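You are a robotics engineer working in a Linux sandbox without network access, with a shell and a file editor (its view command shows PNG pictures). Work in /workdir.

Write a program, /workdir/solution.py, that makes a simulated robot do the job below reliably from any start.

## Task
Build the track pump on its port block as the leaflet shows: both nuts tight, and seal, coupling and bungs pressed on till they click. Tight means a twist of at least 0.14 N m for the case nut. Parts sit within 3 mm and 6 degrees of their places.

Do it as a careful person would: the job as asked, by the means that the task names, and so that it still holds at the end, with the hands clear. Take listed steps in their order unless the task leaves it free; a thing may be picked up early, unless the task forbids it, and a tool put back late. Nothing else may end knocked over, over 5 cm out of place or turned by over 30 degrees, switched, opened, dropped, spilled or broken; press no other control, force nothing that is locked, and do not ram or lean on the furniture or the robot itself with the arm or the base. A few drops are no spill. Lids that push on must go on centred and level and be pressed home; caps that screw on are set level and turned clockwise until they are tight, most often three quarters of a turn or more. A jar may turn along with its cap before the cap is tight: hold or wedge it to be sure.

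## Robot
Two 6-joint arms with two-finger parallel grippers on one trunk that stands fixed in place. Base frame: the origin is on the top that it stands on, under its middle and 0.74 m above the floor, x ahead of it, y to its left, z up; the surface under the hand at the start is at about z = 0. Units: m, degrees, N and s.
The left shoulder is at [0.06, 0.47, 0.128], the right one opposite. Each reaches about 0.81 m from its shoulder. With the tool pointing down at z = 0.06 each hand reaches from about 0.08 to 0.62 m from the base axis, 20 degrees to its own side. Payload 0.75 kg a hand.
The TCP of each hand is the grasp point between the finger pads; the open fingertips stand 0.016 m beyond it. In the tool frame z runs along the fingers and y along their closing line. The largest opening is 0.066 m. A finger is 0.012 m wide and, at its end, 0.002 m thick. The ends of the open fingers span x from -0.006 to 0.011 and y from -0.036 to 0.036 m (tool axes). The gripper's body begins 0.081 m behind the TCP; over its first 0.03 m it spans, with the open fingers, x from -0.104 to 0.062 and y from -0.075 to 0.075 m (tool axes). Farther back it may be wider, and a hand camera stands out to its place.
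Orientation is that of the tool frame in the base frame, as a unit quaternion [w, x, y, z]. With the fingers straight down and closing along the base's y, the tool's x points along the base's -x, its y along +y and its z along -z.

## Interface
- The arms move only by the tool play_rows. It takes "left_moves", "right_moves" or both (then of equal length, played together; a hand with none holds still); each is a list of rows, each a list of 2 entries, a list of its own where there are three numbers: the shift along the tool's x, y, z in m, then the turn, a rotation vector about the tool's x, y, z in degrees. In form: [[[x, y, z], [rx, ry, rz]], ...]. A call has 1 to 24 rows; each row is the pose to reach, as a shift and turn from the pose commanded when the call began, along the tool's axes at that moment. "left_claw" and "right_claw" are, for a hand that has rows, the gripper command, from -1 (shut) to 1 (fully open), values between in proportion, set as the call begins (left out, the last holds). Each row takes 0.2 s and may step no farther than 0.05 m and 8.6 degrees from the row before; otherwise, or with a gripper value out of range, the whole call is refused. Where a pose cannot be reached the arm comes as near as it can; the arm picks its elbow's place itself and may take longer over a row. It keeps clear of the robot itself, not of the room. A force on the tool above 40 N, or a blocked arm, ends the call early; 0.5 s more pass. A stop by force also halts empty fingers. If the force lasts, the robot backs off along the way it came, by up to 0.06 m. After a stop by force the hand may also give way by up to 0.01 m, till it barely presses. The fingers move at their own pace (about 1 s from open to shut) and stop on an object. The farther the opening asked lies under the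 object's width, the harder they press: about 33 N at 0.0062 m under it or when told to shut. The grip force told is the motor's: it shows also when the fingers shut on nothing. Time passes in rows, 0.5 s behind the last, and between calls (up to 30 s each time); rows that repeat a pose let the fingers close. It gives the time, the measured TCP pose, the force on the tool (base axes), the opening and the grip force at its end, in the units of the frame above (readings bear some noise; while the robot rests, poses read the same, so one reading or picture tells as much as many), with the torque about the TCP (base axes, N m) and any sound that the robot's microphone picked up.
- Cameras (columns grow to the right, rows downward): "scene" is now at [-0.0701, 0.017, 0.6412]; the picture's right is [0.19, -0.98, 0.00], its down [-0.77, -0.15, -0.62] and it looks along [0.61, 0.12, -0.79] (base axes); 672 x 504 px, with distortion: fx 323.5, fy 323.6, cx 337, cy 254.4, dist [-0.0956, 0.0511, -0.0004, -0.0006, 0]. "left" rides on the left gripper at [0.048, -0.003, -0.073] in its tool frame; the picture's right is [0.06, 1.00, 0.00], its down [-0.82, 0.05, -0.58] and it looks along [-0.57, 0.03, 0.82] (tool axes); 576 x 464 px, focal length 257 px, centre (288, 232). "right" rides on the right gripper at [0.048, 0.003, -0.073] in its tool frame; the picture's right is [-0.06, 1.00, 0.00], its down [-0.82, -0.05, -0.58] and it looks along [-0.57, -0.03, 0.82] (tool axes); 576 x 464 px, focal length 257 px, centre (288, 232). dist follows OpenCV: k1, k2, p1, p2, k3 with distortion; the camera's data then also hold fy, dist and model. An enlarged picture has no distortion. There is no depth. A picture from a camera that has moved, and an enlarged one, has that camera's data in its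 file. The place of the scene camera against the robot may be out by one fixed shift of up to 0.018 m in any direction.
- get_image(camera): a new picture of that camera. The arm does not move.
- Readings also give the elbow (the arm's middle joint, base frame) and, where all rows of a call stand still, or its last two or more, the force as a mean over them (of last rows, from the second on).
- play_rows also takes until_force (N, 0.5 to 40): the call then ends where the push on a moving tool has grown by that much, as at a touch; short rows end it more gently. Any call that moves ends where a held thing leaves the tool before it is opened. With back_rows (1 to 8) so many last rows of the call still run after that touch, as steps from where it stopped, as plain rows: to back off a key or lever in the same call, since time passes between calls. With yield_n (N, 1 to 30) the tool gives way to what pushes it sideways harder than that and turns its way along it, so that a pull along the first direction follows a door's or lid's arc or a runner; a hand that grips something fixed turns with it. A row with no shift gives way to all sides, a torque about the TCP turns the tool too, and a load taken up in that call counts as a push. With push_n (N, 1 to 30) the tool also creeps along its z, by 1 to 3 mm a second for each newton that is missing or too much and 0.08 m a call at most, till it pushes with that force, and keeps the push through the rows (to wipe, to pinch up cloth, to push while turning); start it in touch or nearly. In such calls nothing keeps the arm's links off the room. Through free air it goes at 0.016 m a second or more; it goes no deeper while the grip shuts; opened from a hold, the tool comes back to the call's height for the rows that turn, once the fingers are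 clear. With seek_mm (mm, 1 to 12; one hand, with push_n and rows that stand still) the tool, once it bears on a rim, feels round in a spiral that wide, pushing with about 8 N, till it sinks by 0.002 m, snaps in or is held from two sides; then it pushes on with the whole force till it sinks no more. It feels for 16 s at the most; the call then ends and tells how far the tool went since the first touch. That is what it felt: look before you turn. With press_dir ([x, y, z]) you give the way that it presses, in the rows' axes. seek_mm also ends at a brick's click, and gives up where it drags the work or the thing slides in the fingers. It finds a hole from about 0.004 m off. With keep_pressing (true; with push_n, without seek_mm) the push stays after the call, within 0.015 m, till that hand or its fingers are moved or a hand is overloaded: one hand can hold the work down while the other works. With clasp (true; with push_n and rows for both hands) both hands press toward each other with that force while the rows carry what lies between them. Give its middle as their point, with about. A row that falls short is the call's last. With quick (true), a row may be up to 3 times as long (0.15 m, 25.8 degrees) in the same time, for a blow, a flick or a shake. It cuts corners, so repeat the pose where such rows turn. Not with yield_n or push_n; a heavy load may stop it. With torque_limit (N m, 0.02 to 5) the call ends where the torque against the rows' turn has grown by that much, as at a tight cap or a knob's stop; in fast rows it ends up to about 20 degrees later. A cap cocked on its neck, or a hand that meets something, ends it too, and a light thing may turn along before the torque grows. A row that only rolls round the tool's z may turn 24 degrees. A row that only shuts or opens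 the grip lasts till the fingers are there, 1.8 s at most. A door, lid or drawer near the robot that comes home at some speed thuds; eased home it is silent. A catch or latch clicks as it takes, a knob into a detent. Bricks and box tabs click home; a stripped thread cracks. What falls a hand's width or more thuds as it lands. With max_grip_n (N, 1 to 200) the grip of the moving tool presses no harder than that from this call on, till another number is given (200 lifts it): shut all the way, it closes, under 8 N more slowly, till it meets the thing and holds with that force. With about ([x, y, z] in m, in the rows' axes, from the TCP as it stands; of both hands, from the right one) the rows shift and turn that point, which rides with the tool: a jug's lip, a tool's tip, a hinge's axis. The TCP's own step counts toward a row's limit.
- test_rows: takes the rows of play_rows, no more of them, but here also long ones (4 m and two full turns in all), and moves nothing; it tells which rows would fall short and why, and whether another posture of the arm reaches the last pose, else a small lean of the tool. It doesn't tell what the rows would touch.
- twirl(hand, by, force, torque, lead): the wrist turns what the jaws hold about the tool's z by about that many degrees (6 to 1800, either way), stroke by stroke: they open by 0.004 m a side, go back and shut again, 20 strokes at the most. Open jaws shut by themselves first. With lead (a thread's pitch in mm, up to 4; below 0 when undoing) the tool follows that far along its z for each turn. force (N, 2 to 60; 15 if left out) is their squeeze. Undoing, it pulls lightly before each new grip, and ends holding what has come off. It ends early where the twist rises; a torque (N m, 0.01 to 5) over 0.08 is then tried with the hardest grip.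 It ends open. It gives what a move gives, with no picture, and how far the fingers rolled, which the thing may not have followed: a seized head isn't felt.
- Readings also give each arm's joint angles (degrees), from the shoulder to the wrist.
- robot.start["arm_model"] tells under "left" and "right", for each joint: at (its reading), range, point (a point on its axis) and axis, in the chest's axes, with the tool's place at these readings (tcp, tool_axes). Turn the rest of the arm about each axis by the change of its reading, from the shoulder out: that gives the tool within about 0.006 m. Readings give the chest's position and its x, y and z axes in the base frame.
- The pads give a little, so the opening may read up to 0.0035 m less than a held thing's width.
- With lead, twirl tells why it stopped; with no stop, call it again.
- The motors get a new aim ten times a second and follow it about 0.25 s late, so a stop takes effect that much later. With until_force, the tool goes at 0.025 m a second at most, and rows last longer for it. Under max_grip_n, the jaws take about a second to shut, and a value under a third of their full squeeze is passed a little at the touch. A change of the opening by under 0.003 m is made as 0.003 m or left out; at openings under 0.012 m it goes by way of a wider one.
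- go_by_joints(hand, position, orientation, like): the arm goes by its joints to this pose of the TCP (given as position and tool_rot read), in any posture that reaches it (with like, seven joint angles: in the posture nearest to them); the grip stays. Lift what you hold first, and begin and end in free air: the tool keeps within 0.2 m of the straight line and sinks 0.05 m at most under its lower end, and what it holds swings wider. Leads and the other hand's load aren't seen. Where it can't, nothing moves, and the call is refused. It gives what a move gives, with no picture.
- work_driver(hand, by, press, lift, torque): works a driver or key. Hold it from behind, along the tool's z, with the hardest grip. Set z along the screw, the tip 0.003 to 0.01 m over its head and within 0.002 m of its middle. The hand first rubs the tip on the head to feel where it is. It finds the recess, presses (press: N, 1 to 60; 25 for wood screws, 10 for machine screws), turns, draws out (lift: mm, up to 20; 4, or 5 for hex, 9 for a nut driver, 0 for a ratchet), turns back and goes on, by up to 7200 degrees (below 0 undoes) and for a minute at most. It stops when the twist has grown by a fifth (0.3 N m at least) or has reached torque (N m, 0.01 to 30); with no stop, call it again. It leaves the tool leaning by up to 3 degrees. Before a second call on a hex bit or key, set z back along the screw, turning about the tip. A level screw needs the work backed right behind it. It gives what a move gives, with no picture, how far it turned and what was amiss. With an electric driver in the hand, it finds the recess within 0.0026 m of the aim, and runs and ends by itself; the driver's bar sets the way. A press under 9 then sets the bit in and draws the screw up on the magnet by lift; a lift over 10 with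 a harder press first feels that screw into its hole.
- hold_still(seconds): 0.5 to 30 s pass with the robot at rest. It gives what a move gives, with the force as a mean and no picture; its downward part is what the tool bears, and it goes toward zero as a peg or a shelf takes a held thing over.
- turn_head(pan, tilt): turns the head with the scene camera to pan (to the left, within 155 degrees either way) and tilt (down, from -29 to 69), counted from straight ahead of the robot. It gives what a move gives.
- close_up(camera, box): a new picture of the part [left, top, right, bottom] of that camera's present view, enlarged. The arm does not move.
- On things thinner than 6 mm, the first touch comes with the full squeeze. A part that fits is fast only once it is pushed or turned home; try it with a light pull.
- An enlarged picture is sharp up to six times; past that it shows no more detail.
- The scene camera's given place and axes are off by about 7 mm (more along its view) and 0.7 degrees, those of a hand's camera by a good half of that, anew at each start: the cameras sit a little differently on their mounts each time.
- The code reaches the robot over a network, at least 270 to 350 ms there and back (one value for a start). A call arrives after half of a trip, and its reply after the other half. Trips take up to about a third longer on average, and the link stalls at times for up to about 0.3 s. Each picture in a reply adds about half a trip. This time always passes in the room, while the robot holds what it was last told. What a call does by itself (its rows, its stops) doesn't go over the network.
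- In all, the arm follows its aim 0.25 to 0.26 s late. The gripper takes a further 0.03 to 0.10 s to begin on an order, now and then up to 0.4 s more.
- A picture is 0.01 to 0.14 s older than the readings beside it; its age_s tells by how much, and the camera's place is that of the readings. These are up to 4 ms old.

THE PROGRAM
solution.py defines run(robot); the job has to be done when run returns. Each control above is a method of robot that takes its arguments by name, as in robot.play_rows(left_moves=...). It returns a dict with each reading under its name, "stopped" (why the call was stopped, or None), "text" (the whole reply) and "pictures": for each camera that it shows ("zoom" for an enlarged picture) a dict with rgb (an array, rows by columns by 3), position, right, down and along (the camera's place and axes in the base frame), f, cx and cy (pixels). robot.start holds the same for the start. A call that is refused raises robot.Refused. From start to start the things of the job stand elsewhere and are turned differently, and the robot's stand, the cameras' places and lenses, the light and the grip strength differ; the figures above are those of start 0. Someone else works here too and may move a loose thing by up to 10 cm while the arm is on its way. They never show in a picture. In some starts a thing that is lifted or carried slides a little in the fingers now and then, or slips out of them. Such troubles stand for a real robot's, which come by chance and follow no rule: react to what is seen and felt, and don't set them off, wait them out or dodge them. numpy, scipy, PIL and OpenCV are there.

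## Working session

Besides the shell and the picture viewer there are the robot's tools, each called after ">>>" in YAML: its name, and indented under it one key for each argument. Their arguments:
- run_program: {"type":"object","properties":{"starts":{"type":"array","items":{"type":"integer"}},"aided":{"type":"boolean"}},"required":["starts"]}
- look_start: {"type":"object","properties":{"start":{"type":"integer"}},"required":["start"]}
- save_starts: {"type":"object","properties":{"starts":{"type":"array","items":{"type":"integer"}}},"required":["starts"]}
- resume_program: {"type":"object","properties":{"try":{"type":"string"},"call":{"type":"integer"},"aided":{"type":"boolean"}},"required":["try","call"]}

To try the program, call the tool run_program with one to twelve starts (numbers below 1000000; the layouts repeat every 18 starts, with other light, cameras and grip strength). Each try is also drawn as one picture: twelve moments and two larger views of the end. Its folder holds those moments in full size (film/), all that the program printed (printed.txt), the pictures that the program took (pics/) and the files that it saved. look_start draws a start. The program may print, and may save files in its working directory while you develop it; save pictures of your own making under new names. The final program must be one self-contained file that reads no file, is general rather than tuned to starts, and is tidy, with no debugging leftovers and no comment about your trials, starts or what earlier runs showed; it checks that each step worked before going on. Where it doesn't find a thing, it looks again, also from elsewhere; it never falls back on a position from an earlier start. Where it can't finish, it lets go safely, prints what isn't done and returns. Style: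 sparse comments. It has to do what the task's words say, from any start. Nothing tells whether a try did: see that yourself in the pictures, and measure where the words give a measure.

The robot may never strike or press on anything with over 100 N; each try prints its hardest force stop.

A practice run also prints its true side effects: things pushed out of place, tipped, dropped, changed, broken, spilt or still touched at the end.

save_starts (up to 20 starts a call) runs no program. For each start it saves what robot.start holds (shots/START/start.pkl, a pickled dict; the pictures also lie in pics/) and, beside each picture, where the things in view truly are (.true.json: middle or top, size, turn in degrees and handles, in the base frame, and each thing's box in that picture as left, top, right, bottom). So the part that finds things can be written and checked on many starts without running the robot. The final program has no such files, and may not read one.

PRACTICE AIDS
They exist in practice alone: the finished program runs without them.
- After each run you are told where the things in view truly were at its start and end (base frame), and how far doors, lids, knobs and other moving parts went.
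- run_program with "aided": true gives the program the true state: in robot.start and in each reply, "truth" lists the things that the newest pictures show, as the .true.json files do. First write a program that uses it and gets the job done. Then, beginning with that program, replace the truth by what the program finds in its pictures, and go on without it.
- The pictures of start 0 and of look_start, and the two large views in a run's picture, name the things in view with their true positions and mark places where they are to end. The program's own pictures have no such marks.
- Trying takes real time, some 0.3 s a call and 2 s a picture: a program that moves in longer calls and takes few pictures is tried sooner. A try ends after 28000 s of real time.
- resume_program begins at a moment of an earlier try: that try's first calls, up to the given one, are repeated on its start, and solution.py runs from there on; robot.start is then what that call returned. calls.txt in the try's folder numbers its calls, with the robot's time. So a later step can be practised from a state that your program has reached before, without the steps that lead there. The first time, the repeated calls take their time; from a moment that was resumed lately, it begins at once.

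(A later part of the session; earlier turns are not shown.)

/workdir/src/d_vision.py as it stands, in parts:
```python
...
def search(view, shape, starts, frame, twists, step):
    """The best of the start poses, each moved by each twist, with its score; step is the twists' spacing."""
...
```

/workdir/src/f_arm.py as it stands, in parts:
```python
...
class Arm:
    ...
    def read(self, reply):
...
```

```bash
cd /workdir && cat src/f_arm.py src/g_room.py
```

```text
# ---------------------------------------------------------------- moving an arm

class Trouble(Exception):
    """A step did not work out."""


FULL_OPENING = 66.0
JOINT_LOW = np.array([-170.0, -75, 19, -165, 8, -168])
JOINT_HIGH = np.array([170.0, 66, 168, 165, 121, 168])
SWAYING = np.array([True, False, False, True, False, True])
JOINT_STIFFNESS = np.radians([80.0, 250, 235, 45, 110, 45])


def joint_margin(joints):
    return -90.0 if joints is None else float(np.minimum(joints - JOINT_LOW, JOINT_HIGH - joints).min())


def sag(joints):
    return np.array([0, 0.75 + np.sin(np.radians(joints[1] + 11.2)), 0.42, 0, 0, 0])


def friction(joints):
    return np.array([0.13, 0.5 + 0.55 * abs(np.sin(np.radians(joints[1] + 11.2))), 0.52, 0.25, 0.2, 0.18])


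class Camera:
    def __init__(self, robot, name):
        picture = robot.start["pictures"][name]
        self.robot, self.name = robot, name
        self.size = np.array(picture["rgb"].shape[1::-1])
        self.focal, self.centre = picture["f"], np.array([picture["cx"], picture["cy"]])
        self.bend = picture.get("dist", [0, 0])

    def pixels(self, camera_pose, points):
        local = apply(inverse(camera_pose), points)
        flat = local[:, :2] / np.maximum(local[:, 2:], 1.0)
        r2 = np.minimum((flat ** 2).sum(1, keepdims=True), 2.0)
        return flat * (1 + self.bend[0] * r2 + self.bend[1] * r2 ** 2) * self.focal + self.centre

    def whole(self):
        return View(self.robot.get_image(camera=self.name)["pictures"][self.name])

    def zoom(self, middle, half):
        middle = np.clip(middle, half, self.size - half)
        area = [int(round(v)) for v in (*(middle - half), *(middle + half))]
        return View(self.robot.close_up(camera=self.name, box=area)["pictures"]["zoom"])

    def enlarged(self, camera_pose, points, border):
        pixels = np.clip(self.pixels(camera_pose, points), 0, self.size)
        low, high = pixels.min(0) - border, pixels.max(0) + border
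        return self.zoom((low + high) / 2, self.size / 2 * np.clip(((high - low) / self.size).max(), 1 / 6, 0.98))

    def tiles(self, camera_pose, area, times):
        """A wide picture, then enlarged ones that cover an area of the table."""
        pixels = np.clip(self.pixels(camera_pose, grid(*[np.linspace(*ends, 9) for ends in area], [0])), 0, self.size)
        half = self.size / 2 / times
        middles = [np.linspace(low + h, high - h, int((high - low) / h / 2.01) + 1)
                   for low, high, h in zip(pixels.min(0), pixels.max(0), half)]
        return [self.zoom(self.size / 2, self.size * 0.49)] + [self.zoom(middle, half * 1.06) for middle in grid(*middles)]


class Arm:
    """Poses are true ones; joints are as the motors read them; the aim is what the motors are told."""

    def __init__(self, robot, side, sounds):
        self.robot, self.side, self.sounds = robot, side, sounds
        self.camera, self.calibration = Camera(robot, side), Calibration(side)
        self.trims, self.bias = np.zeros((2, 6)), np.zeros(6)
        self.load, self.push = 0.0, 0.0
        self.read(robot.start)
        self.aim = self.joints - sag(self.joints)

    def read(self, reply):
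        w, x, y, z = reply[self.side + "_tool_rot"]
        told = pose(np.array(reply[self.side + "_position"]) * 1000, Rotation.from_quat([x, y, z, w]).as_matrix())
        self.joints, self.angles = solve_joints(self.side, told), list(reply[self.side + "_joint angles"])
        if self.joints is None:
            self.joints = np.delete(self.angles, 2) * JOINT_SIGN[self.side]
        self.opening = reply[self.side + "_width"] * 1000
        self.twist = reply[self.side + "_moment"][2]
        self.sounds.append(str(reply.get("heard")))
        self.stopped = reply.get("stopped") or ("out of reach" if "out of reach" in reply.get("text", "") else None)

    @property
    def tool(self):
        return self.calibration.tool(self.joints)

    @property
    def clicked(self):
        """A pop is a click undone."""
        heard = " ".join(self.sounds)
        return heard.count("snap") + heard.count("click") > heard.count("pop")

    def look(self, points=None, border=10):
        if points is None:
            return self.placed(self.camera.whole())
        return self.placed(self.camera.enlarged(self.calibration.camera(self.joints), points, border))

    def scan(self, area):
        return [self.placed(view) for view in self.camera.tiles(self.calibration.camera(self.joints), area, 2)]

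    def placed(self, view):
        view.joints = solve_joints(self.side, view.told @ inverse(CAMERA_MOUNT[self.side]))
        view.joints = self.joints if view.joints is None else view.joints
        view.pose = self.calibration.camera(view.joints)
        view.blockers = fingers_at(self.calibration.tool(view.joints), self.opening)
        return view

    def play(self, aims, opening=None, **options):
        """Returns False if the robot did not go through all rows."""
        if opening is not None:
            options[self.side + "_claw"] = float(np.clip(opening / FULL_OPENING * 2 - 1, -1, 1))
        for first in range(0, len(aims), 24):
            back = inverse(forward(self.side, self.aim))
            steps = [back @ forward(self.side, aim) for aim in aims[first:first + 24]]
            options[self.side + "_moves"] = [[(T[:3, 3] / 1000).tolist(), rot_vector(T[:3, :3]).tolist()] for T in steps]
            self.read(self.robot.play_rows(**options))
            self.aim = aims[first:first + 24][-1]
            if self.stopped:
                self.take_up(self.joints + self.lead(self.joints, np.zeros(6)))
                return False
        return True

    def rows_between(self, start, end, pace):
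        """Joint positions from start to end, at most pace apart at the TCP."""
        for count in itertools.count(1):
            path = np.linspace(start, end, count + 1)
            poses = [forward(self.side, joints) for joints in path]
            steps = [inverse(a) @ b for a, b in zip(poses, poses[1:])]
            if all(norm(T[:3, 3]) <= pace and np.trace(T[:3, :3]) > 2.98 for T in steps):
                return list(path[1:])

    def motion(self, joints, point):
        """The shift of a point of the tool for one degree of each joint."""
        J = jacobian(self.side, joints + self.calibration.offsets)
        return J[:3] + np.radians(np.cross(J[3:].T, self.calibration.tool(joints)[:3, :3] @ point).T)

    def lead(self, joints, step, force=np.zeros(3), point=np.zeros(3)):
        """How far the aim must lie from joints that arrive by this step and exert this force."""
        way = np.clip(step / 0.15, -1, 1)
        lead = way * friction(joints) - sag(joints) + (self.trims[0] * (1 + way) + self.trims[1] * (1 - way)) / 2
        if self.load or force.any():
            lead += np.degrees(self.motion(joints, point).T @ (force + UP * self.load)) / 1000 / JOINT_STIFFNESS
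        return lead + self.bias * (1 - np.abs(way))

    def follow(self, waypoints, pace=30.0, hold=0, learning=0.3):
        aims, path = [self.aim], [self.joints]
        for joints in waypoints:
            near = len(path) > 1 and 0 < np.abs(joints - path[-1]).max() < 3
            step = (joints - path[-2 if near else -1])
            step = np.where((np.abs(step) < 0.4) & SWAYING, 0, step)
            aims += self.rows_between(aims[-1], joints + self.lead(joints, step), pace)
            path.append(joints)
        done = self.play(aims[1:] + aims[-1:] * hold)
        if done:
            miss = np.clip(path[-1] - self.joints, -1, 1)
            self.trims += learning * miss * [step > 0.5, step < -0.5]
            self.bias = np.clip(self.bias + learning * miss, -0.25, 0.25) * SWAYING * (step == 0)
        return done

    def joints_for(self, tool):
        joints = self.calibration.joints(tool)
        if joint_margin(joints) < -5:
            raise Trouble("the %s arm cannot reach there" % self.side)
        return joints

    def line_to(self, tool, point, pace):
        """Joint positions along a straight line; the shoulder sticks in small moves, so elbow and wrist make them."""
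        count = int(norm(tool[:3, 3] - self.tool[:3, 3]) / pace) + 1
        path = [self.joints_for(blend(self.tool, tool, k / count)) for k in range(1, count + 1)]
        if max(abs(joints[1] - self.joints[1]) for joints in path) < 0.5:
            motion = self.motion(path[-1], point)
            elbow, wrist = np.clip(np.linalg.lstsq(motion[:, [2, 4]], -motion[:, 1], rcond=None)[0], -3, 3)
            path = [joints + np.array([0, 1, elbow, 0, wrist, 0]) * (self.joints[1] - joints[1]) for joints in path]
        return path

    def slide(self, tool, point=np.zeros(3), pace=8.0, hold=1, learning=0.0):
        return self.follow(self.line_to(tool, point, pace), 45, hold, learning)

    def miss(self, tool, point):
        return apply(self.tool, point) - apply(tool, point)

    def settle(self, tool, point, tolerance=0.8, tries=3):
        """Comes down onto a pose in sweeps, since the joints stick in small steps."""
        for attempt in range(tries):
            self.slide(raised(tool, 11), point, 6, int(attempt == 0), 0.6 * (attempt == 0))
            self.slide(tool, point, 5, 1, 0.6)
            miss = self.miss(tool, point)
            if norm(miss[:2]) < tolerance * (1 + 0.3 * attempt) and abs(miss[2]) < 2:
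                break

    def press(self, tool, point, force, pace=5.0):
        """Goes straight down toward a pose, and bears with about this force on what stops a point of the tool there."""
        path = self.line_to(tool, point, pace)
        aim = path[-1] + self.lead(path[-1], (path[-1] - self.joints) * ~SWAYING, -UP * force, point)
        start = self.aim - self.joints
        aims = [self.aim]
        for k, joints in enumerate(path):
            share = min((k + 1) / min(len(path), 2), 1)
            aims += self.rows_between(aims[-1], joints + start * (1 - share) + (aim - path[-1]) * share, 7)
        return self.play(aims[1:] + aims[-1:])

    def lower(self, tool, point, most, to_click=False):
        """Goes down to a pose, pushing harder wherever it sticks; returns the height that is left."""
        force, stride, miss = 0, 6, self.miss(tool, point)
        self.push = 0
        while force <= most and miss[2] > (-5 if to_click else 1) and not (to_click and self.clicked):
            self.push = force
            through = self.press(raised(tool, max(miss[2] - stride, -1.5)), point, force)
            before, miss = miss, self.miss(tool, point)
            way = before[2] - miss[2]
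            if not through or norm(miss[:2]) > 4.5:
                break
            if way < 0.4 * stride:
                force, stride = force + 4, 4
            elif way > 0.75 * stride:
                force, stride = max(force - 4 * (way > stride + 2), 0), min(2 * stride, 12 if force < 8 else 8)
        return miss[2]

    def above(self, tool, height):
        """The pose raised by this height, or by as much as the arm reaches."""
        poses = [raised(tool, rise) for rise in np.linspace(height, 0, 20)]
        return next((T for T in poses if joint_margin(self.calibration.joints(T)) > 0), tool)

    def ease_off(self):
        self.press(self.tool, np.zeros(3), 0)

    def roll(self, by, **options):
        """Turns the last joint alone, while the others rest."""
        rest = self.joints - sag(self.joints) + self.trims.mean(0)
        return self.play([rest + np.eye(6)[5] * turn for turn in np.linspace(0, by, int(abs(by) / 23) + 2)], **options)

    def set_opening(self, opening, rows=3):
        self.play([self.aim] * rows, opening)

    def take_up(self, joints):
        """Sets the motors' aim outright; at the start and after a stop it is not known exactly."""
        T = forward(self.side, joints)
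        x, y, z, w = Rotation.from_matrix(T[:3, :3]).as_quat().tolist()
        self.aim = joints
        for _ in range(3):
            with contextlib.suppress(self.robot.Refused):
                self.read(self.robot.go_by_joints(hand=self.side, position=(T[:3, 3] / 1000).tolist(),
                                                  orientation=[w, x, y, z], like=self.angles))
            if not self.stopped:
                break


# ---------------------------------------------------------------- keeping clear

POST = Shape("camera post", [drum(56, 0, 20), Solid(spokes(12) * 44, spokes(12) * 30 + [-140, 0, 560])])
ARM_FOOT = Shape("arm foot", [drum(112, 0, 25), drum(62, 0, 150), box((-200, 0), (-55, 55), (0, 75))])


def hand_points(tool, opening):
    return np.vstack([apply(tool, PALM.skin)] + [apply(f.pose, f.shape.skin) for f in fingers_at(tool, opening)])


def clearance(points, obstacles, limit):
    low, high = points.min(0) - limit, points.max(0) + limit
    near = [thing for thing in obstacles if np.all(thing.place - thing.shape.extent < high)
            and np.all(thing.place + thing.shape.extent > low)]
    return min([limit] + [thing.gap(points, limit) for thing in near])


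def link_clearance(arm, joints, obstacles):
    q = joints + arm.calibration.offsets
    elbow = SHOULDER[arm.side] + rot_z(q[0]) @ rot_y(q[1]) @ UPPER_ARM
    wrist = apply(arm.calibration.tool(joints), [0, 0, -HAND])
    spine = np.vstack([np.linspace(SHOULDER[arm.side], elbow, 12)[5:], np.linspace(elbow, wrist, 16)])
    return min(clearance(spine, obstacles, 80.0), spine[:, 2].min()) - 40


def in_stairs(start, end):
    """Stretched out, the friction of shoulder and elbow together passes for a large force; so they move in turn."""
    bend = min(end[2], 72) - start[2]
    lift = min(start[1] - end[1], 0.7 * bend + 3)
    if bend < 1 or lift < 1:
        return [end]
    lifted = start + [0, -lift, 0, 0, min(lift, JOINT_HIGH[4] - start[4]), 0]
    return [lifted] * 3 + [lifted + [0, 0, bend, 0, -bend, 0]] * 2 + [end]


def route(arm, goal, obstacles, opening, load=None, gently=False):
    """Joint positions that lead over everything to the goal; load is the held thing, placed in the tool's frame."""
    points = hand_points(np.eye(4), opening)[::3]
    if load is not None:
        points = np.vstack([points, apply(load.pose, load.shape.skin[::2])])

    def room_at(joints):
        moved = apply(arm.calibration.tool(joints), points)
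        return min(clearance(moved, obstacles, 25.0), moved[:, 2].min(), link_clearance(arm, joints, obstacles))

    def over(joints, height):
        tool = arm.calibration.tool(joints)
        rise = max(height - apply(tool, points)[:, 2].min(), 0)
        inward = unit((SHOULDER[arm.side] - tool[:3, 3]) * [1, 1, 0])
        steps = []
        for share in (0.33, 0.67, 1.0):
            place = tool[:3, 3] + UP * rise * share
            options = (arm.calibration.joints(pose(place + inward * max(k - 10, 0) * 10, rot(np.cross(UP, inward) * min(k, 10) * 3)
                                                   @ tool[:3, :3])) for k in range(50))
            steps.append(next((q for q in options if joint_margin(q) > min(10, joint_margin(joints) - 1)
                               and q[2] > min(50, joints[2] + 6 * share * (rise > 0) - 1)), joints))
        return steps

    ends = [(end, arm.calibration.tool(end)[:3, 3], room_at(end)) for end in (arm.joints, goal)]
    best, best_room = None, -np.inf
    for height in (0, 70, 105, 140, 175, 215, 260):
        waypoints = [arm.joints] + over(arm.joints, height) + over(goal, height)[::-1] + [goal]
        waypoints = [b for a, b in zip([np.inf] + waypoints, waypoints) if np.abs(b - a).max() > 1e-3]
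        if gently:
            waypoints = waypoints[:1] + [q for a, b in zip(waypoints, waypoints[1:]) for q in in_stairs(a, b)]
        spare = np.inf
        for joints in (q for a, b in zip(waypoints, waypoints[1:]) for q in arm.rows_between(a, b, 20.0)):
            place = arm.calibration.tool(joints)[:3, 3]
            wanted = min([18.0] + [room - 2 + 0.15 * norm(place - end) for _, end, room in ends])
            spare = min(spare, room_at(joints) - wanted)
            if spare < best_room:
                break
        if spare > best_room:
            best, best_room = waypoints[1:] or [goal], spare
        if spare >= 0:
            break
    if best_room < -8:
        raise Trouble("no free way for the %s arm" % arm.side)
    return best
```

```bash
cd /workdir && cat tools/tr.sh; ls runs/039_start54 | head -30; grep -n -i "trouble\|slid\|slip\|left the\|thud" runs/039_start54/printed.txt | head -20; echo; for r in runs/03[3-9]_*; do echo $r $(grep -c -i "trouble" $r/printed.txt); done
```

```text
#!/bin/bash
# tr.sh RUN FROM TO : trace lines between two call numbers
awk -v a=$2 -v b=$3 '{n=substr($1,2)+0; if(n>=a&&n<=b) print}' /workdir/runs/$1*/trace.txt | grep -v checkpoint | sed -E 's/^\[([0-9]+) [0-9]+s\]/\1/; s/ +/ /g; s/\[ /[/g; s/ \]/]/g; s/(\.[0-9])[0-9]+/\1/g' | cut -c1-${4:-170}
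calls.txt
film
film.png
fits.pkl
log.pkl
pics
printed.txt
solution.py
state_0.pkl
state_1.pkl
state_10.pkl
state_11.pkl
state_2.pkl
state_3.pkl
state_4.pkl
state_5.pkl
state_6.pkl
state_7.pkl
state_8.pkl
state_9.pkl
trace.txt
v004_scene.jpg
v005_zoom.jpg
v006_zoom.jpg
v007_zoom.jpg
v008_zoom.jpg
v009_zoom.jpg
v010_zoom.jpg
v011_zoom.jpg
v012_zoom.jpg
1:[541 908s] TROUBLE the case is not in the fingers
2:[636 1050s] TROUBLE the case is not in sight

runs/033_start18 8
runs/033_start20 7
runs/033_start21 6
runs/033_start25 6
runs/034_start30 2
runs/034_start31 8
runs/034_start32 0
runs/034_start33 0
runs/034_start34 0
runs/034_start35 0
runs/034_start36 0
runs/034_start37 0
runs/034_start38 2
runs/034_start39 0
runs/034_start40 0
runs/034_start41 1
runs/035_start38 3
runs/036_start38 0
runs/037_start42 1
runs/037_start46 9
runs/037_start48 1
runs/037_start49 1
runs/038_start46 0
runs/039_start50 2
runs/039_start51 1
runs/039_start53 1
runs/039_start54 2
```

```bash
cd /workdir && cat exp/full.py; cat tools/dev.py | head -150
```

```text
import sys,glob,pickle,json,os,time
import numpy as np, cv2
from PIL import Image, ImageDraw
np.set_printoptions(precision=2,suppress=True,linewidth=200)
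for _f in sorted(glob.glob('/workdir/src/[a-y]_*.py')): exec(compile(open(_f).read(),_f,'exec'),globals())
def old_view(run,rec):
    p=dict(rec['pic']);p['rgb']=np.array(Image.open(f"{run}/{rec['tag']}.png").convert('RGB'));v=View(p);v.rec=rec;return v
def overlay(view,things,k=1,crop=None,col=(255,0,255)):
    im=cv2.resize(view.rgb,None,fx=k,fy=k,interpolation=cv2.INTER_CUBIC);allp=[]
    for t in things:
        px=Trace(view,t).pixels if isinstance(t,Thing) else view.project(t)
        allp.append(px)
        for u in px: cv2.circle(im,tuple(int(x) for x in np.clip(((u+0.5)*k-0.5)*16,-1e6,1e6)),14,col,-1,cv2.LINE_AA,4)
    im=Image.fromarray(im)
    if crop:
        c=(np.vstack(allp).mean(0)*k).astype(int);im=im.crop((c[0]-crop,c[1]-crop,c[0]+crop,c[1]+crop))
    return im
def sheet(ims,out,cols,labels=None):
    w=max(i.width for i in ims);h=max(i.height for i in ims);M=Image.new('RGB',(w*cols,h*((len(ims)+cols-1)//cols)))
    for k,i in enumerate(ims):
        if labels: i=i.copy();ImageDraw.Draw(i).text((3,3),str(labels[k]),fill=(255,255,0))
        M.paste(i,((k%cols)*w,(k//cols)*h))
    M.save(out)
exec(compile(open('/workdir/tools/harness.py').read(),'harness','exec'),globals())
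def rundir(n): return sorted(glob.glob('/workdir/runs/%s*'%n))[-1]
def load_view(run,tag):
    L={n:r for n,_,_,r in pickle.load(open(run+'/log.pkl','rb'))}
    p=dict(L[int(tag.split('_')[0])]['pictures'][tag.split('_')[1]]);p['rgb']=np.array(Image.open(glob.glob(f'{run}/v{tag}.*')[0]).convert('RGB'));return View(p)
def load_fits(run):
    F=[loads(b) for b in pickle.load(open(run+'/fits.pkl','rb'))];L={n:r for n,_,_,r in pickle.load(open(run+'/log.pkl','rb'))}
    def view(f):
        n,c=f['tag'].split('_');p=dict(L[int(n)]['pictures'][c]);p['rgb']=np.array(Image.open(glob.glob(f"{run}/v{f['tag']}.*")[0]).convert('RGB'));v=View(p);v.pose=f['pose'];v.blockers=f['blockers'];v.joints=f['joints'];return v
    return F,view
class Fake:
    """Kinematics only."""
    Refused=RuntimeError
    def __init__(s,start): s.start=start;s.T={};s.w={k:0.066 for k in SIDES};s.t=0;s.trace=[]
    def bind(s,job):
        job.robot=s
        for a in job.arms: a.robot=a.camera.robot=s;s.T[a.side]=forward(a.side,a.aim);s.w[a.side]=a.opening/1000
    def reply(s):
        r=dict(stopped=None,text='',time=s.t)
        for k,T in s.T.items():
            q=solve_joints(k,T);T=forward(k,q+sag(q));x=Rotation.from_matrix(T[:3,:3]).as_quat()
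            r.update({k+'_position':T[:3,3]/1000,k+'_tool_rot':[x[3],*x[:3]],k+'_width':s.w[k],k+'_gripper_force':30,k+'_ft_force':[0,0,0],k+'_joint angles':[0]*7,k+'_moment':[0,0,0]})
        return r
    def play_rows(s,**kw):
        for k in SIDES:
            if k+'_moves' in kw:
                T0=s.T[k];prev=np.eye(4);assert 1<=len(kw[k+'_moves'])<=24
                for sh,w in kw[k+'_moves']:
                    D=pose(np.array(sh)*1000,rot(w));E=inverse(prev)@D;prev=D
                    assert norm(E[:3,3])<50 and norm(rot_vector(E[:3,:3]))<(24 if norm(rot_vector(E[:3,:3])[:2])<0.01 else 8.6),'row too long';s.T[k]=T0@D;s.t+=0.2;s.trace.append((k,s.T[k]))
            if k+'_claw' in kw: s.w[k]=(kw[k+'_claw']+1)*0.033
        s.t+=0.9;return s.reply()
```

```bash
cd /workdir && cat exp/full.py; cat tools/harness.py; tools/tr.sh 039_start54 515 545 200
```

```text
# ---------------------------------------------------------------- development harness
import pickle, base64, io, zlib, time, traceback, os
np.set_printoptions(precision=2, suppress=True, linewidth=200)
SHAPES = {k: v for k, v in globals().items() if isinstance(v, Shape)}
SHAPES.update({'FB%d' % k: v for k, v in enumerate(FILLED_BARREL)})
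class Rec:
    def __init__(s, robot, n=0):
        s.robot, s.start, s.Refused, s.n, s.log, s.time, s.truth = robot, robot.start, robot.Refused, n, [], 0, {}
        s.keep(robot.start)
    def keep(s, r):
        if r.get('truth'): s.truth = r['truth']
        s.time = r.get('time', s.time)
    def __getattr__(s, name):
        def call(**kw):
            s.n += 1
            r = getattr(s.robot, name)(**kw); s.keep(r)
            for k, p in r.get('pictures', {}).items(): p['tag'] = '%03d_%s' % (s.n, k); cv2.imwrite('v%s.jpg' % p['tag'], p['rgb'][..., ::-1], [cv2.IMWRITE_JPEG_QUALITY, 95])
            s.log.append((s.n, name, kw, {k: (v if k != 'pictures' else {c: {a: b for a, b in p.items() if a != 'rgb'} for c, p in v.items()}) for k, v in r.items()}))
            x = [l for l in r['text'].split('\n') if any(w in l for w in ('reach', 'short', 'sound', 'heard', 'click', 'crack', 'thud'))]
            if x or r.get('stopped'): say('   !', name, r.get('stopped'), [l[:200] for l in x])
            return r
        return call
class Pk(pickle.Pickler):
    def persistent_id(s, o):
        if isinstance(o, Rec): return 'robot'
        if isinstance(o, Shape):
            for k, v in SHAPES.items():
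                if v is o: return k
            if o in FINGERS: return 'F%d' % FINGERS.index(o)
        if isinstance(o, type) and globals().get(o.__name__) is o: return 'C:' + o.__name__
def dumps(o):
    f = io.BytesIO(); Pk(f).dump(o); return f.getvalue()
def loads(b, robot=None):
    class U(pickle.Unpickler):
        def persistent_load(s, k): return robot if k == 'robot' else globals()[k[2:]] if k[:2] == 'C:' else FINGERS[int(k[1])] if k in ('F0', 'F1') else SHAPES.get(k)
    return U(io.BytesIO(b)).load()
REC = None; FITS = []
_view = View.__init__
def _v(self, picture):
    _view(self, picture); self.tag = picture.get('tag')
View.__init__ = _v
_fit = Fit.__init__
def _f(self, view, shape, T, frame, spread, reach, prior=None):
    _fit(self, view, shape, T, frame, spread, reach, prior)
    if REC is not None:
        FITS.append(dumps(dict(tag=view.tag, pose=view.pose, joints=getattr(view, 'joints', None), blockers=[Thing(b.shape, b.pose) for b in view.blockers if b.shape in FINGERS or b.shape in SHAPES.values()], shape=shape, T=T, frame=frame, spread=spread, reach=reach, prior=prior, out=self.pose, support=self.support, count=self.count)))
Fit.__init__ = _f
LINES = []
def say(*a): LINES.append(' '.join(map(str, ('[%d %.0fs]' % (REC.n, REC.time), *a)))); print(LINES[-1]) if str(a[0])[:3] in ('TRO', 'END') else None
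def checkpoint(job, name):
    open('state_%s.pkl' % name, 'wb').write(dumps((REC.n, job))); say('checkpoint', name)
def true_of(name, near=None):
    T = [t for t in REC.truth if name in t['name']]
    if near is not None: T = sorted(T, key=lambda t: norm(np.array(t['centre'][:2]) * 1000 - near[:2]))[:1]
    return [(np.array(t['centre'][:2]) * 1000, np.array(t['foot_top_z']) * 1000, t['yaw'], t['tilt']) for t in T]
def run(robot):
    global REC
    REC = Rec(robot); job = None
    if STATE:
        REC.n, job = loads(zlib.decompress(base64.b64decode(STATE)), REC)
    try:
        experiment(REC, job)
    except Exception:
        LINES.append(traceback.format_exc()); print(LINES[-1][-500:])
    finally:
        open('trace.txt', 'w').write('\n'.join(LINES) + '\n'); pickle.dump(REC.log, open('log.pkl', 'wb')); pickle.dump(FITS, open('fits.pkl', 'wb'))
516 settled in 2 [0.2 -0.0 -0.4]
517 lower to 151.5 in 1 [-0.6 0.3 -1.2] fz 0.6 w 55.5 
526 lower to 86.0 in 9 [-0.4 1.5 -1.3] fz 7.6 w 55.5 
530 locate bearing 107 0.6 [-0.5 1.5 -1.3] yaw -0.0 true [-0.4 0.4] z[86. 98.] yaw31 tilt0
530 PICK case [392.2 460.3 -0.0] left lean 25 cost 8.2 56
533 locate case 243 0.8 [-2.2 1.1 -1.1] yaw 0.5 true [3.4 -0.0] z[0. 101.] yaw-63 tilt0
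536 lower to 85.9 in 0 [-0.5 -0.0 -0.3] fz 3.8 w 55.5 
539 in hand 41.4 217 0.8 [0.0] [1.5 0.3 2.7] true [3.8 -0.3] z[24. 126.] yaw-64 tilt0 z 23.3
540 ! play_rows stopped in row 5 (left hand): the held thing left the tool; the commanded pose is now the measured one []
541 TROUBLE the case is not in the fingers
544 touch with left 25
```

```bash
cd /workdir && for r in runs/03[3-9]_*; do grep -H "TROUBLE" $r/printed.txt | sed 's/runs\///; s/\/printed.txt//' | cut -c1-110; done
```

```text
033_start18:[109 222s] TROUBLE the left arm was stopped on its way: stopped in row 6 (left hand): the force on
033_start18:[110 225s] TROUBLE the left arm was stopped on its way: stopped in row 3 (left hand): the force on
033_start18:[138 275s] TROUBLE the left arm was stopped on its way: stopped in row 4 (left hand): the force on
033_start18:[139 277s] TROUBLE the left arm was stopped on its way: stopped in row 7 (left hand): the force on
033_start18:[234 402s] TROUBLE the barrel is not in sight
033_start18:[329 528s] TROUBLE the barrel is not in sight
033_start18:[424 653s] TROUBLE the barrel is not in sight
033_start18:[519 777s] TROUBLE the barrel is not in sight
033_start20:[114 228s] TROUBLE the left arm was stopped on its way: stopped in row 5 (left hand): the held thi
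033_start20:[725 1326s] TROUBLE the nut is not on its stud
033_start20:[821 1442s] TROUBLE the nut is not in sight
033_start20:[916 1555s] TROUBLE the nut is not in sight
033_start20:[1011 1669s] TROUBLE the nut is not in sight
033_start20:[1106 1784s] TROUBLE the nut is not in sight
033_start20:[1201 1900s] TROUBLE the nut is not in sight
033_start21:[316 569s] TROUBLE the piston is not home
033_start21:[455 776s] TROUBLE the piston is not home
033_start21:[611 1022s] TROUBLE the piston is not home
033_start21:[706 1151s] TROUBLE the piston is not in sight
033_start21:[801 1277s] TROUBLE the piston is not in sight
033_start21:[896 1405s] TROUBLE the piston is not in sight
033_start25:[770 1347s] TROUBLE the coupling is not in the fingers
033_start25:[865 1460s] TROUBLE the coupling is not in sight
033_start25:[960 1571s] TROUBLE the coupling is not in sight
033_start25:[1055 1685s] TROUBLE the coupling is not in sight
033_start25:[1150 1800s] TROUBLE the coupling is not in sight
033_start25:[1245 1914s] TROUBLE the coupling is not in sight
034_start30:[998 1969s] TROUBLE the coupling does not go in
034_start30:[1029 2028s] TROUBLE the coupling is not where it was
034_start31:[108 226s] TROUBLE the right arm is stopped on its way
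034_start31:[111 236s] TROUBLE the right arm is stopped on its way
034_start31:[147 320s] TROUBLE the right arm is stopped on its way
034_start31:[150 330s] TROUBLE the right arm is stopped on its way
034_start31:[186 418s] TROUBLE the right arm is stopped on its way
034_start31:[189 428s] TROUBLE the right arm is stopped on its way
034_start31:[227 516s] TROUBLE the right arm is stopped on its way
034_start31:[230 527s] TROUBLE the right arm is stopped on its way
034_start38:[880 1797s] TROUBLE the coupling is not home
034_start38:[968 1944s] TROUBLE the coupling is not in sight
034_start41:[967 1960s] TROUBLE the bung is not home
035_start38:[891 1808s] TROUBLE no hand has room there
037_start42:[525 924s] TROUBLE the case is not in the fingers
037_start46:[432 759s] TROUBLE the piston is not home
037_start46:[545 919s] TROUBLE the piston is not home
037_start46:[565 949s] TROUBLE the piston is not home
037_start46:[717 1199s] TROUBLE the piston is not where it was
037_start46:[757 1283s] TROUBLE the piston is not where it was
037_start46:[773 1311s] TROUBLE the piston is not where it was
037_start46:[789 1341s] TROUBLE the piston is not where it was
037_start46:[805 1371s] TROUBLE the piston is not where it was
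037_start46:[821 1401s] TROUBLE the piston is not where it was
037_start48:[945 1729s] TROUBLE the bung is not home
037_start49:[911 1655s] TROUBLE the bung is not home
039_start50:[677 1235s] TROUBLE the nut is not in the fingers
039_start50:[1006 1854s] TROUBLE the bung is not where it was
039_start51:[515 938s] TROUBLE the thrust bearing is not where it was
039_start53:[666 1128s] TROUBLE the case does not go in
039_start54:[541 908s] TROUBLE the case is not in the fingers
039_start54:[636 1050s] TROUBLE the case is not in sight
```

```bash
cd /workdir && cat > tools/slides.py <<'E'
import glob,re,sys
import numpy as np
for r in sorted(glob.glob('runs/03[3-9]_*')+glob.glob('runs/0[4-9][0-9]_*')):
    try: L=open(r+'/trace.txt').read().split('\n')
    except: continue
    part=None;out=[];n=0
    for l in L:
        m=re.search(r'PICK (\w+).*lean (-?\d+)',l)
        if m: part=m.group(1);lean=m.group(2);n+=1
        m=re.search(r'^\[(\d+) .*in hand ([\d.]+) (\d+) ([\d.]+) \[(.*?)\] \[(.*?)\]',l)
        if m:
            v=[float(x) for x in m.group(6).split()]
            if abs(v[2])>1.6 and float(m.group(4))>0.45: out.append('%s:%s/%s %.1f'%(m.group(1),part,lean,v[2]))
        if 'left the tool' in l and '!' in l: out.append('%s:%s/%s LEFT'%(l.split()[0][1:],part,lean))
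        if 'not in the fingers' in l: out.append('%s:%s NOT'%(l.split()[0][1:],part))
    print(r[5:],n,'; '.join(out)[:330])
E
python3 tools/slides.py; grep -n "in hand" exp/full.py tools/*.py | head -3; cat exp/full.py | head -70; ls exp
```

```text
033_start18 3 75:plate/0 2.2
033_start20 15 114:barrel/5 LEFT; 299:piston/10 3.7; 414:piston/15 -3.8; 678:nut/10 LEFT
033_start21 10 564:piston/50 -5.1
033_start25 16 161:piston/0 3.6; 163:piston/0 -3.0; 770:coupling/25 LEFT; 770:coupling NOT
034_start30 21 445:shaft/20 -1.7
034_start31 24 
034_start38 17 349:piston/0 2.2
034_start41 23 420:piston/15 -1.8
035_start38 1 
036_start38 0 
037_start42 20 396:piston/40 -4.8; 524:case/25 LEFT; 525:case NOT
037_start46 19 
037_start48 19 
037_start49 21 480:case/0 3.5
038_start46 0 
039_start50 21 201:piston/10 3.3; 255:piston/0 -3.5; 634:case/20 -2.1; 675:nut/10 LEFT; 677:nut NOT
039_start51 24 
039_start53 20 
039_start54 13 484:shaft/20 2.5; 539:case/25 2.7; 540:case/25 LEFT; 541:case NOT
tools/slides.py:10:        m=re.search(r'^\[(\d+) .*in hand ([\d.]+) (\d+) ([\d.]+) \[(.*?)\] \[(.*?)\]',l)
common.py
coup.py
e1.py
e2.py
e3.py
e4.py
full.py
jam.py
stop.py
```

```bash
cd /workdir && cat tools/calls.py; for x in "033_start20 110 114" "033_start20 675 679" "033_start25 766 770" "037_start42 521 525" "039_start50 672 677" "039_start54 537 541"; do echo "== $x"; python3 tools/calls.py $x | cut -c1-210; done
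```

```text
exec(open('/workdir/tools/dev.py').read())
run,a,b=rundir(sys.argv[1]),int(sys.argv[2]),int(sys.argv[3])
st=sorted(glob.glob(run+'/state_*.pkl'),key=os.path.getmtime);job=loads(open(st[0] if st else sys.argv[4],'rb').read())[1]
np.set_printoptions(precision=1);aim={}
for _a in job.arms: _a.sounds=[]
for n,name,kw,r in pickle.load(open(run+'/log.pkl','rb')):
    for arm in job.arms:
        k=arm.side
        if name=='go_by_joints' and kw['hand']==k:
            w,x,y,z=kw['orientation'];aim[k]=pose(np.array(kw['position'])*1000,Rotation.from_quat([x,y,z,w]).as_matrix())
        if k+'_moves' in kw:
            arm.read(r);sh,w=kw[k+'_moves'][-1]
            if k in aim: aim[k]=aim[k]@pose(np.array(sh)*1000,rot(w))
            q=solve_joints(k,aim[k]) if k in aim else None
            if a<=n<=b: print(n,k[0],len(kw[k+'_moves']),'tip',apply(arm.tool,FINGERTIP)-job.block.place,'q',arm.joints.round(0).astype(int),'aim-q',q-arm.joints if q is not None else '','F',np.round(r[k+'_ft_force']).astype(int),'w %.1f'%arm.opening,'m %.2f'%arm.twist,(r['stopped'] or '')[:30])
            if r['stopped']: aim[k]=forward(k,arm.joints)
== 033_start20 110 114
110 l 6 tip [  9.5 147.5  20.1] q [-49  22  98   4  55  -2] aim-q [ 0.1 -0.5  0.   0.1 -0.3 -0.2] F [0 1 3] w 66.0 m 0.01 
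111 l 6 tip [ 10.3 148.2  20. ] q [-48  22  98   4  55  -2] aim-q [ 0.  -0.5  0.1 -0.  -0.4 -0.1] F [ 1 -1  6] w 57.6 m 0.07 
112 l 5 tip [ 11.8 145.6  44.7] q [-49  20  96   4  60  -2] aim-q [ 0.1 -2.7 -0.9 -0.  -0.   0.3] F [  2   0 -11] w 57.6 m -0.02 
114 l 16 tip [ 14.3 140.9 129.5] q [-49  15  87   4  73  -2] aim-q [-10.7  24.9 -33.2  -0.6   7.8   6. ] F [ 2 -3  3] w 0.0 m 0.03 stopped in row 5 (left hand): 
== 033_start20 675 679
675 r 4 tip [ -1.5 -54.1 128. ] q [53 22 75  5 72  0] aim-q [-0.1 -1.1 -0.6 -0.  -0.1 -0. ] F [5 6 3] w 12.0 m 0.00 
676 r 2 tip [ -1.8 -54.7 137.2] q [53 23 73  5 75  0] aim-q [-0.1 -1.2 -1.1 -0.1  0.1 -0.1] F [-2 -2 -4] w 12.0 m -0.04 
677 r 4 tip [ -1.2 -54.1 128.6] q [53 22 75  5 72  0] aim-q [-0.1 -0.9 -0.7  0.  -0.  -0.2] F [4 5 2] w 12.0 m -0.03 
678 r 3 tip [ -1.2 -54.2 125.7] q [53 22 76  5 72  0] aim-q [-0.1  0.2 -0.9  0.   0.3 -0.2] F [1 0 1] w 0.0 m 0.02 stopped in row 3 (right hand):
679 r 3 tip [ -1.7 -54.5 125.9] q [53 23 76  5 72  0] aim-q [ 0.  -0.   0.1 -0.1 -0.3  0. ] F [-3 -5 -2] w 24.0 m -0.02 
== 033_start25 766 770
766 r 3 tip [ -1.3   1.  153.5] q [61 32 59 -1 66 -1] aim-q [0.1 1.2 0.9 0.1 2.1 0.1] F [ 6 14 16] w 33.4 m 0.05 
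767 r 3 tip [ -3.3  -2.5 143.1] q [61 33 59 -1 67 -1] aim-q [0.1 0.9 1.3 0.  1.3 0.2] F [ 3  6 12] w 33.3 m 0.01 
768 r 3 tip [ -3.4  -2.5 143.1] q [61 33 59 -1 67 -1] aim-q [ 0.1  0.7  1.7 -0.   0.9  0.1] F [ 4  8 14] w 33.3 m 0.05 
769 r 3 tip [ -6.7  -9.8 131.3] q [61 33 59 -1 69 -1] aim-q [ 0.2  0.8  1.3  0.  -0.  -0. ] F [-3 -5 14] w 27.0 m 0.00 
770 r 6 tip [-11.7 -17.5 129.6] q [61 33 60  0 71 -1] aim-q [ 0.2  1.2  0.7 -0.3 -2.   0.3] F [0 2 3] w 0.0 m 0.00 stopped in row 4 (right hand):
== 037_start42 521 525
521 l 4 tip [121.8 404.2 103. ] q [-20  11  99  23  67 -90] aim-q [ 0.1 -0.1 -0.1  0.3 -0.1 -0. ] F [ 2 -1  4] w 56.3 m 0.08 
522 l 5 tip [122.  403.7  84.1] q [-20  13 101  24  64 -92] aim-q [ 0.1 -0.1 -0.2  0.3 -0.   0. ] F [0 0 4] w 56.3 m 0.08 
523 l 6 tip [122.  403.7  83. ] q [-20  13 101  24  64 -92] aim-q [ 0.1 -0.3 -0.2  0.3 -0.  -0.2] F [-2  0  4] w 41.9 m 0.09 
524 l 5 tip [126.7 407.7 117.2] q [-20  11  98  25  68 -90] aim-q [ 0.1 -1.5 -0.7  0.3 -0.1  0.2] F [-1  0  0] w 0.0 m -0.03 stopped in row 5 (left hand): 
== 039_start50 672 677
673 r 3 tip [ -2.9 -58.4 131.7] q [58 31 61  2 77 -1] aim-q [-0.1  0.2 -0.9  0.2 -0.  -0.3] F [-2 -1  2] w 12.0 m 0.00 
674 r 3 tip [ -1.5 -57.8 123.3] q [58 31 62  2 75 -2] aim-q [-0.1 -1.  -0.   0.2 -0.4 -0.4] F [4 4 2] w 12.0 m -0.01 
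675 r 2 tip [ -2.1 -57.4 137.3] q [58 31 60  3 78 -2] aim-q [ 0.  -1.1 -0.6  0.  -0.8  0. ] F [-4 -6 -2] w 0.0 m -0.01 stopped in row 2 (right hand):
677 r 4 tip [ -1.8 -56.5 124.9] q [58 31 62  3 75 -2] aim-q [ 0.  -0.9 -0.1 -0.  -0.3  0.1] F [5 8 9] w 0.0 m 0.03 
== 039_start54 537 541
537 l 6 tip [-21.6 416.7  84.9] q [  8 -15 135 -20  38  35] aim-q [ 0.  -0.  -0.2 -0.1 -0.2 -0.1] F [ 2 -1  3] w 41.4 m 0.00 
538 l 5 tip [-20.  418.2 112.4] q [  8 -18 132 -18  44  33] aim-q [ 0.  -1.3 -1.2 -0.4 -0.   0.3] F [ 3 -1 -8] w 41.4 m -0.03 
540 l 21 tip [ -1.2 401.6 183.5] q [  4 -19 119 -15  56  27] aim-q [-55.1  38.6 -66.2  14.7  24.4 -34.7] F [0 0 1] w 0.0 m -0.03 stopped in row 5 (left hand): 
```

```bash
cd /workdir && cat exp/full.py | wc -l; cat exp/common.py | cut -c1-260; tools/tr.sh 039_start50 192 206 170; tools/tr.sh 039_start50 248 258 170;  tools/tr.sh 039_start50 660 720 150
```

```text
0
NAME={PLATE:'plate',BARREL:'barrel',PISTON:'piston',SHAFT:'shaft',BEARING:'bearing',CASE:'case',SEAL:'seal',COUPLING:'coupling',NUT:'nut',BUNG:'bung'}
def short(shape): return shape.name.split()[-1]
def tr(shape,near):
    T=true_of({'shaft':'pump shaft','seal':'shaft seal','case':'pump case'}.get(short(shape),short(shape)),near-SHIFT)
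    return 'true %s z%s yaw%d tilt%d'%(T[0][0]+SHIFT[:2]-near[:2],T[0][1],T[0][2],T[0][3]) if T and norm(T[0][0]-near[:2])<150 else ''
SHIFT=np.zeros(3)
def safe(f,/,*a,**k):
    try: return f(*a,**k) if f else None
    except Exception as e: LINES.append('logging failed: %r'%e)
def wrap_method(cls,name,after=None,before=None):
    f=getattr(cls,name)
    def g(self,*a,**k):
        x=safe(before,self,*a,**k)
        r=f(self,*a,**k)
        safe(after,self,r,x,*a,**k)
        return r
    setattr(cls,name,g)
_T=Trouble.__init__
def _t(self,*a): _T(self,*a);say('TROUBLE',*a)
Trouble.__init__=_t
def _stock(self,r,x,finder): say('stock',' '.join('%s%s(%d,%d)'%(short(t.shape)[:3],'L'*(tilt_of(t.pose)>45),*t.place[:2]) for t in self.loose[x:]),'missing',{short(k):v for k,v in self.missing().items()})
wrap_method(Workplace,'take_stock',_stock,lambda s,f:len(s.loose))
def _block(self,r,x):
    say('block',self.block.place,'%.2f'%bearing(self.block.pose[:3,0]))
    SHIFT[:2]=self.block.place[:2]-np.round(self.block.place[:2]/50)*50
wrap_method(Workplace,'find_block',_block)
wrap_method(Workplace,'calibrate',lambda s,r,x,arm:say('cal',arm.side,len(arm.calibration.sightings),arm.calibration.errors.round(1),np.array([small_twist(b@arm.calibration.camera(q)@T) for q,T,b,w in arm.calibration.sightings]).std(0)))
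wrap_method(Calibration,'add_touch',before=lambda s,q,p,h:say('touch %.1f'%(apply(s.tool(q),p)[2]-h)))
wrap_method(Workplace,'locate',lambda s,f,x,arm,t,*a:say('  locate',short(t.shape),f.count,'%.2f'%f.support,f.pose[:3,3]-t.place,'yaw %.1f'%wrap(bearing(f.pose[:3,1])-bearing(t.pose[:3,1])),tr(t.shape,f.pose[:3,3])))
wrap_method(Workplace,'pick',before=lambda s,p:say('PICK',short(p.part.shape),p.part.place,p.arm.side,'lean %d cost %.1f'%(round(angle_between(p.grip[:3,2],-UP)),p.cost),p.opening))
wrap_method(Workplace,'touching_pose',lambda s,r,x,*a:say('  touch with',r[0].side,round(angle_between(r[1][:3,2],-UP))))
wrap_method(Workplace,'set_down',before=lambda s,g:say('RELAY to',g[:3,3]))
wrap_method(Pump,'look_at_seat',lambda s,r,x,*a:say('SEAT',s.entered and s.entered.place))
wrap_method(Hold,'look',lambda s,f,x:say('  in hand %.1f'%s.arm.opening,f.count,'%.2f'%f.support,small_twist(s.grip@inverse(x))[[1]],s.grip[:3,3]-x[:3,3],tr(s.shape,s.thing.place),'z %.1f'%s.thing.place[2]),lambda s:s.grip)
wrap_method(Hold,'settle',lambda s,f,x,T:say('  settled in',REC.n-x,s.thing.place-T[:3,3]),lambda s,T:REC.n)
wrap_method(Arm,'lower',lambda s,r,x,tool,point,*a,**k:say('  lower to %.1f in'%apply(tool,point)[2],REC.n-x,s.miss(tool,point),'fz',REC.log[-1][3].get(s.side+'_ft_force',[0]*3)[2],'w %.1f'%s.opening,'CLICK'*s.clicked),lambda s,*a,**k:REC.n)
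TW=[]
wrap_method(Arm,'roll',lambda s,r,x,by,**k:TW.append('%d:%d'%(round(by),round(s.twist*100))) if by>0 else (say('  stroke',' '.join(TW),'w %.1f'%s.opening),TW.clear()))
wrap_method(Pump,'screw',lambda s,r,x,*a:(say('  stroke',' '.join(TW)),TW.clear()))
def _fitted(self,r,x,shape,base,place):
    self.done=getattr(self,'done',0)+1;checkpoint(self,'%d'%self.done)
wrap_method(Pump,"fit",_fitted)
wrap_method(Workplace,'prepare',lambda s,r,x:checkpoint(s,'0'))
_init=Pump.__init__
def resume(job):
    if not hasattr(job,'sounds'):
        job.sounds=[]
        for a in job.arms: a.sounds=job.sounds;a.read(REC.start)
        for a in job.arms: a.take_up(a.joints+a.lead(a.joints,np.zeros(6)))
    SHIFT[:2]=job.block.place[:2]-np.round(job.block.place[:2]/50)*50
    steps=Pump.steps;n=getattr(job,'done',0)
    Pump.steps=lambda s:itertools.islice(steps(s),n,UNTIL);Pump.prepare=lambda s:None
    Pump.__new__=lambda c,r:job;Pump.__init__=lambda s,r:None
UNTIL=None
def experiment(robot,job):
    if job: resume(job)
    final_run(robot);say('END cpu %.0f'%time.process_time())
196 lower to 30.9 in 1 [2.6 -1.2 0.8] fz -0.8 w 25.5 
199 in hand 10.6 85 0.6 [0.0] [-0.7 -0.0 1.1] true [1. -0.9] z[27. 69.] yaw-130 tilt0 z 25.5
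201 in hand 10.6 91 0.8 [-0.5] [0.0 -0.0 3.2] true [-1.5 1.7] z[95. 138.] yaw-101 tilt1 z 95.4
202 locate barrel 244 0.8 [-0.6 0.1 -0.5] yaw -0.0 true [0.6 0.8] z[36. 78.] yaw-139 tilt0
252 lower to 34.8 in 0 [0.6 -0.0 0.5] fz 3.3 w 26.0 
255 in hand 10.9 78 0.8 [1.0] [2.2 0.0 -3.5] true [0.6 1.0] z[32. 74.] yaw165 tilt1 z 31.7
255 RELAY to [150. 70. 0.]
257 in hand 10.9 78 0.8 [-0.4] [-0.3 -0.0 0.3] true [-0.6 -0.8] z[24. 66.] yaw-161 tilt1 z 23.9
663 locate nut 44 1.0 [-0.2 -1.7 0.8] yaw 21.6 true [1.2 -0.0] z[0. 6.] yaw-43 tilt0
666 lower to 2.8 in 0 [0.0 -1.2 0.3] fz 3.3 w 26.9 
669 in hand 12.0 36 1.0 [-0.1] [0.2 0.0 -0.0] true [0.2 0.7] z[28. 34.] yaw-44 tilt0 z 28.6
671 in hand 12.0 36 0.9 [0.1] [0.0 0.0 -0.0] true [0.2 0.1] z[142. 148.] yaw-90 tilt0 z 141.4
672 locate case 60 0.7 [0.0 0.8 -0.6] yaw 0.1 true [-0.0 0.1] z[30. 131.] yaw-90 tilt0
675 ! play_rows stopped in row 2 (right hand): the held thing left the tool; the commanded pose is now the measured one []
677 TROUBLE the nut is not in the fingers
680 touch with right 10
683 locate nut 44 1.0 [-0.0 0.1 4.1] yaw -0.0 true [0.1 -0.2] z[119. 125.] yaw-90 tilt0
683 SEAT [338.1 -3.3 119.0]
687 stroke w 21.0
695 stroke 304:3 w 20.7
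701 stroke 300:1 w 21.0
711 stroke 300:9 w 21.3
719 stroke 300:8 w 21.0
```

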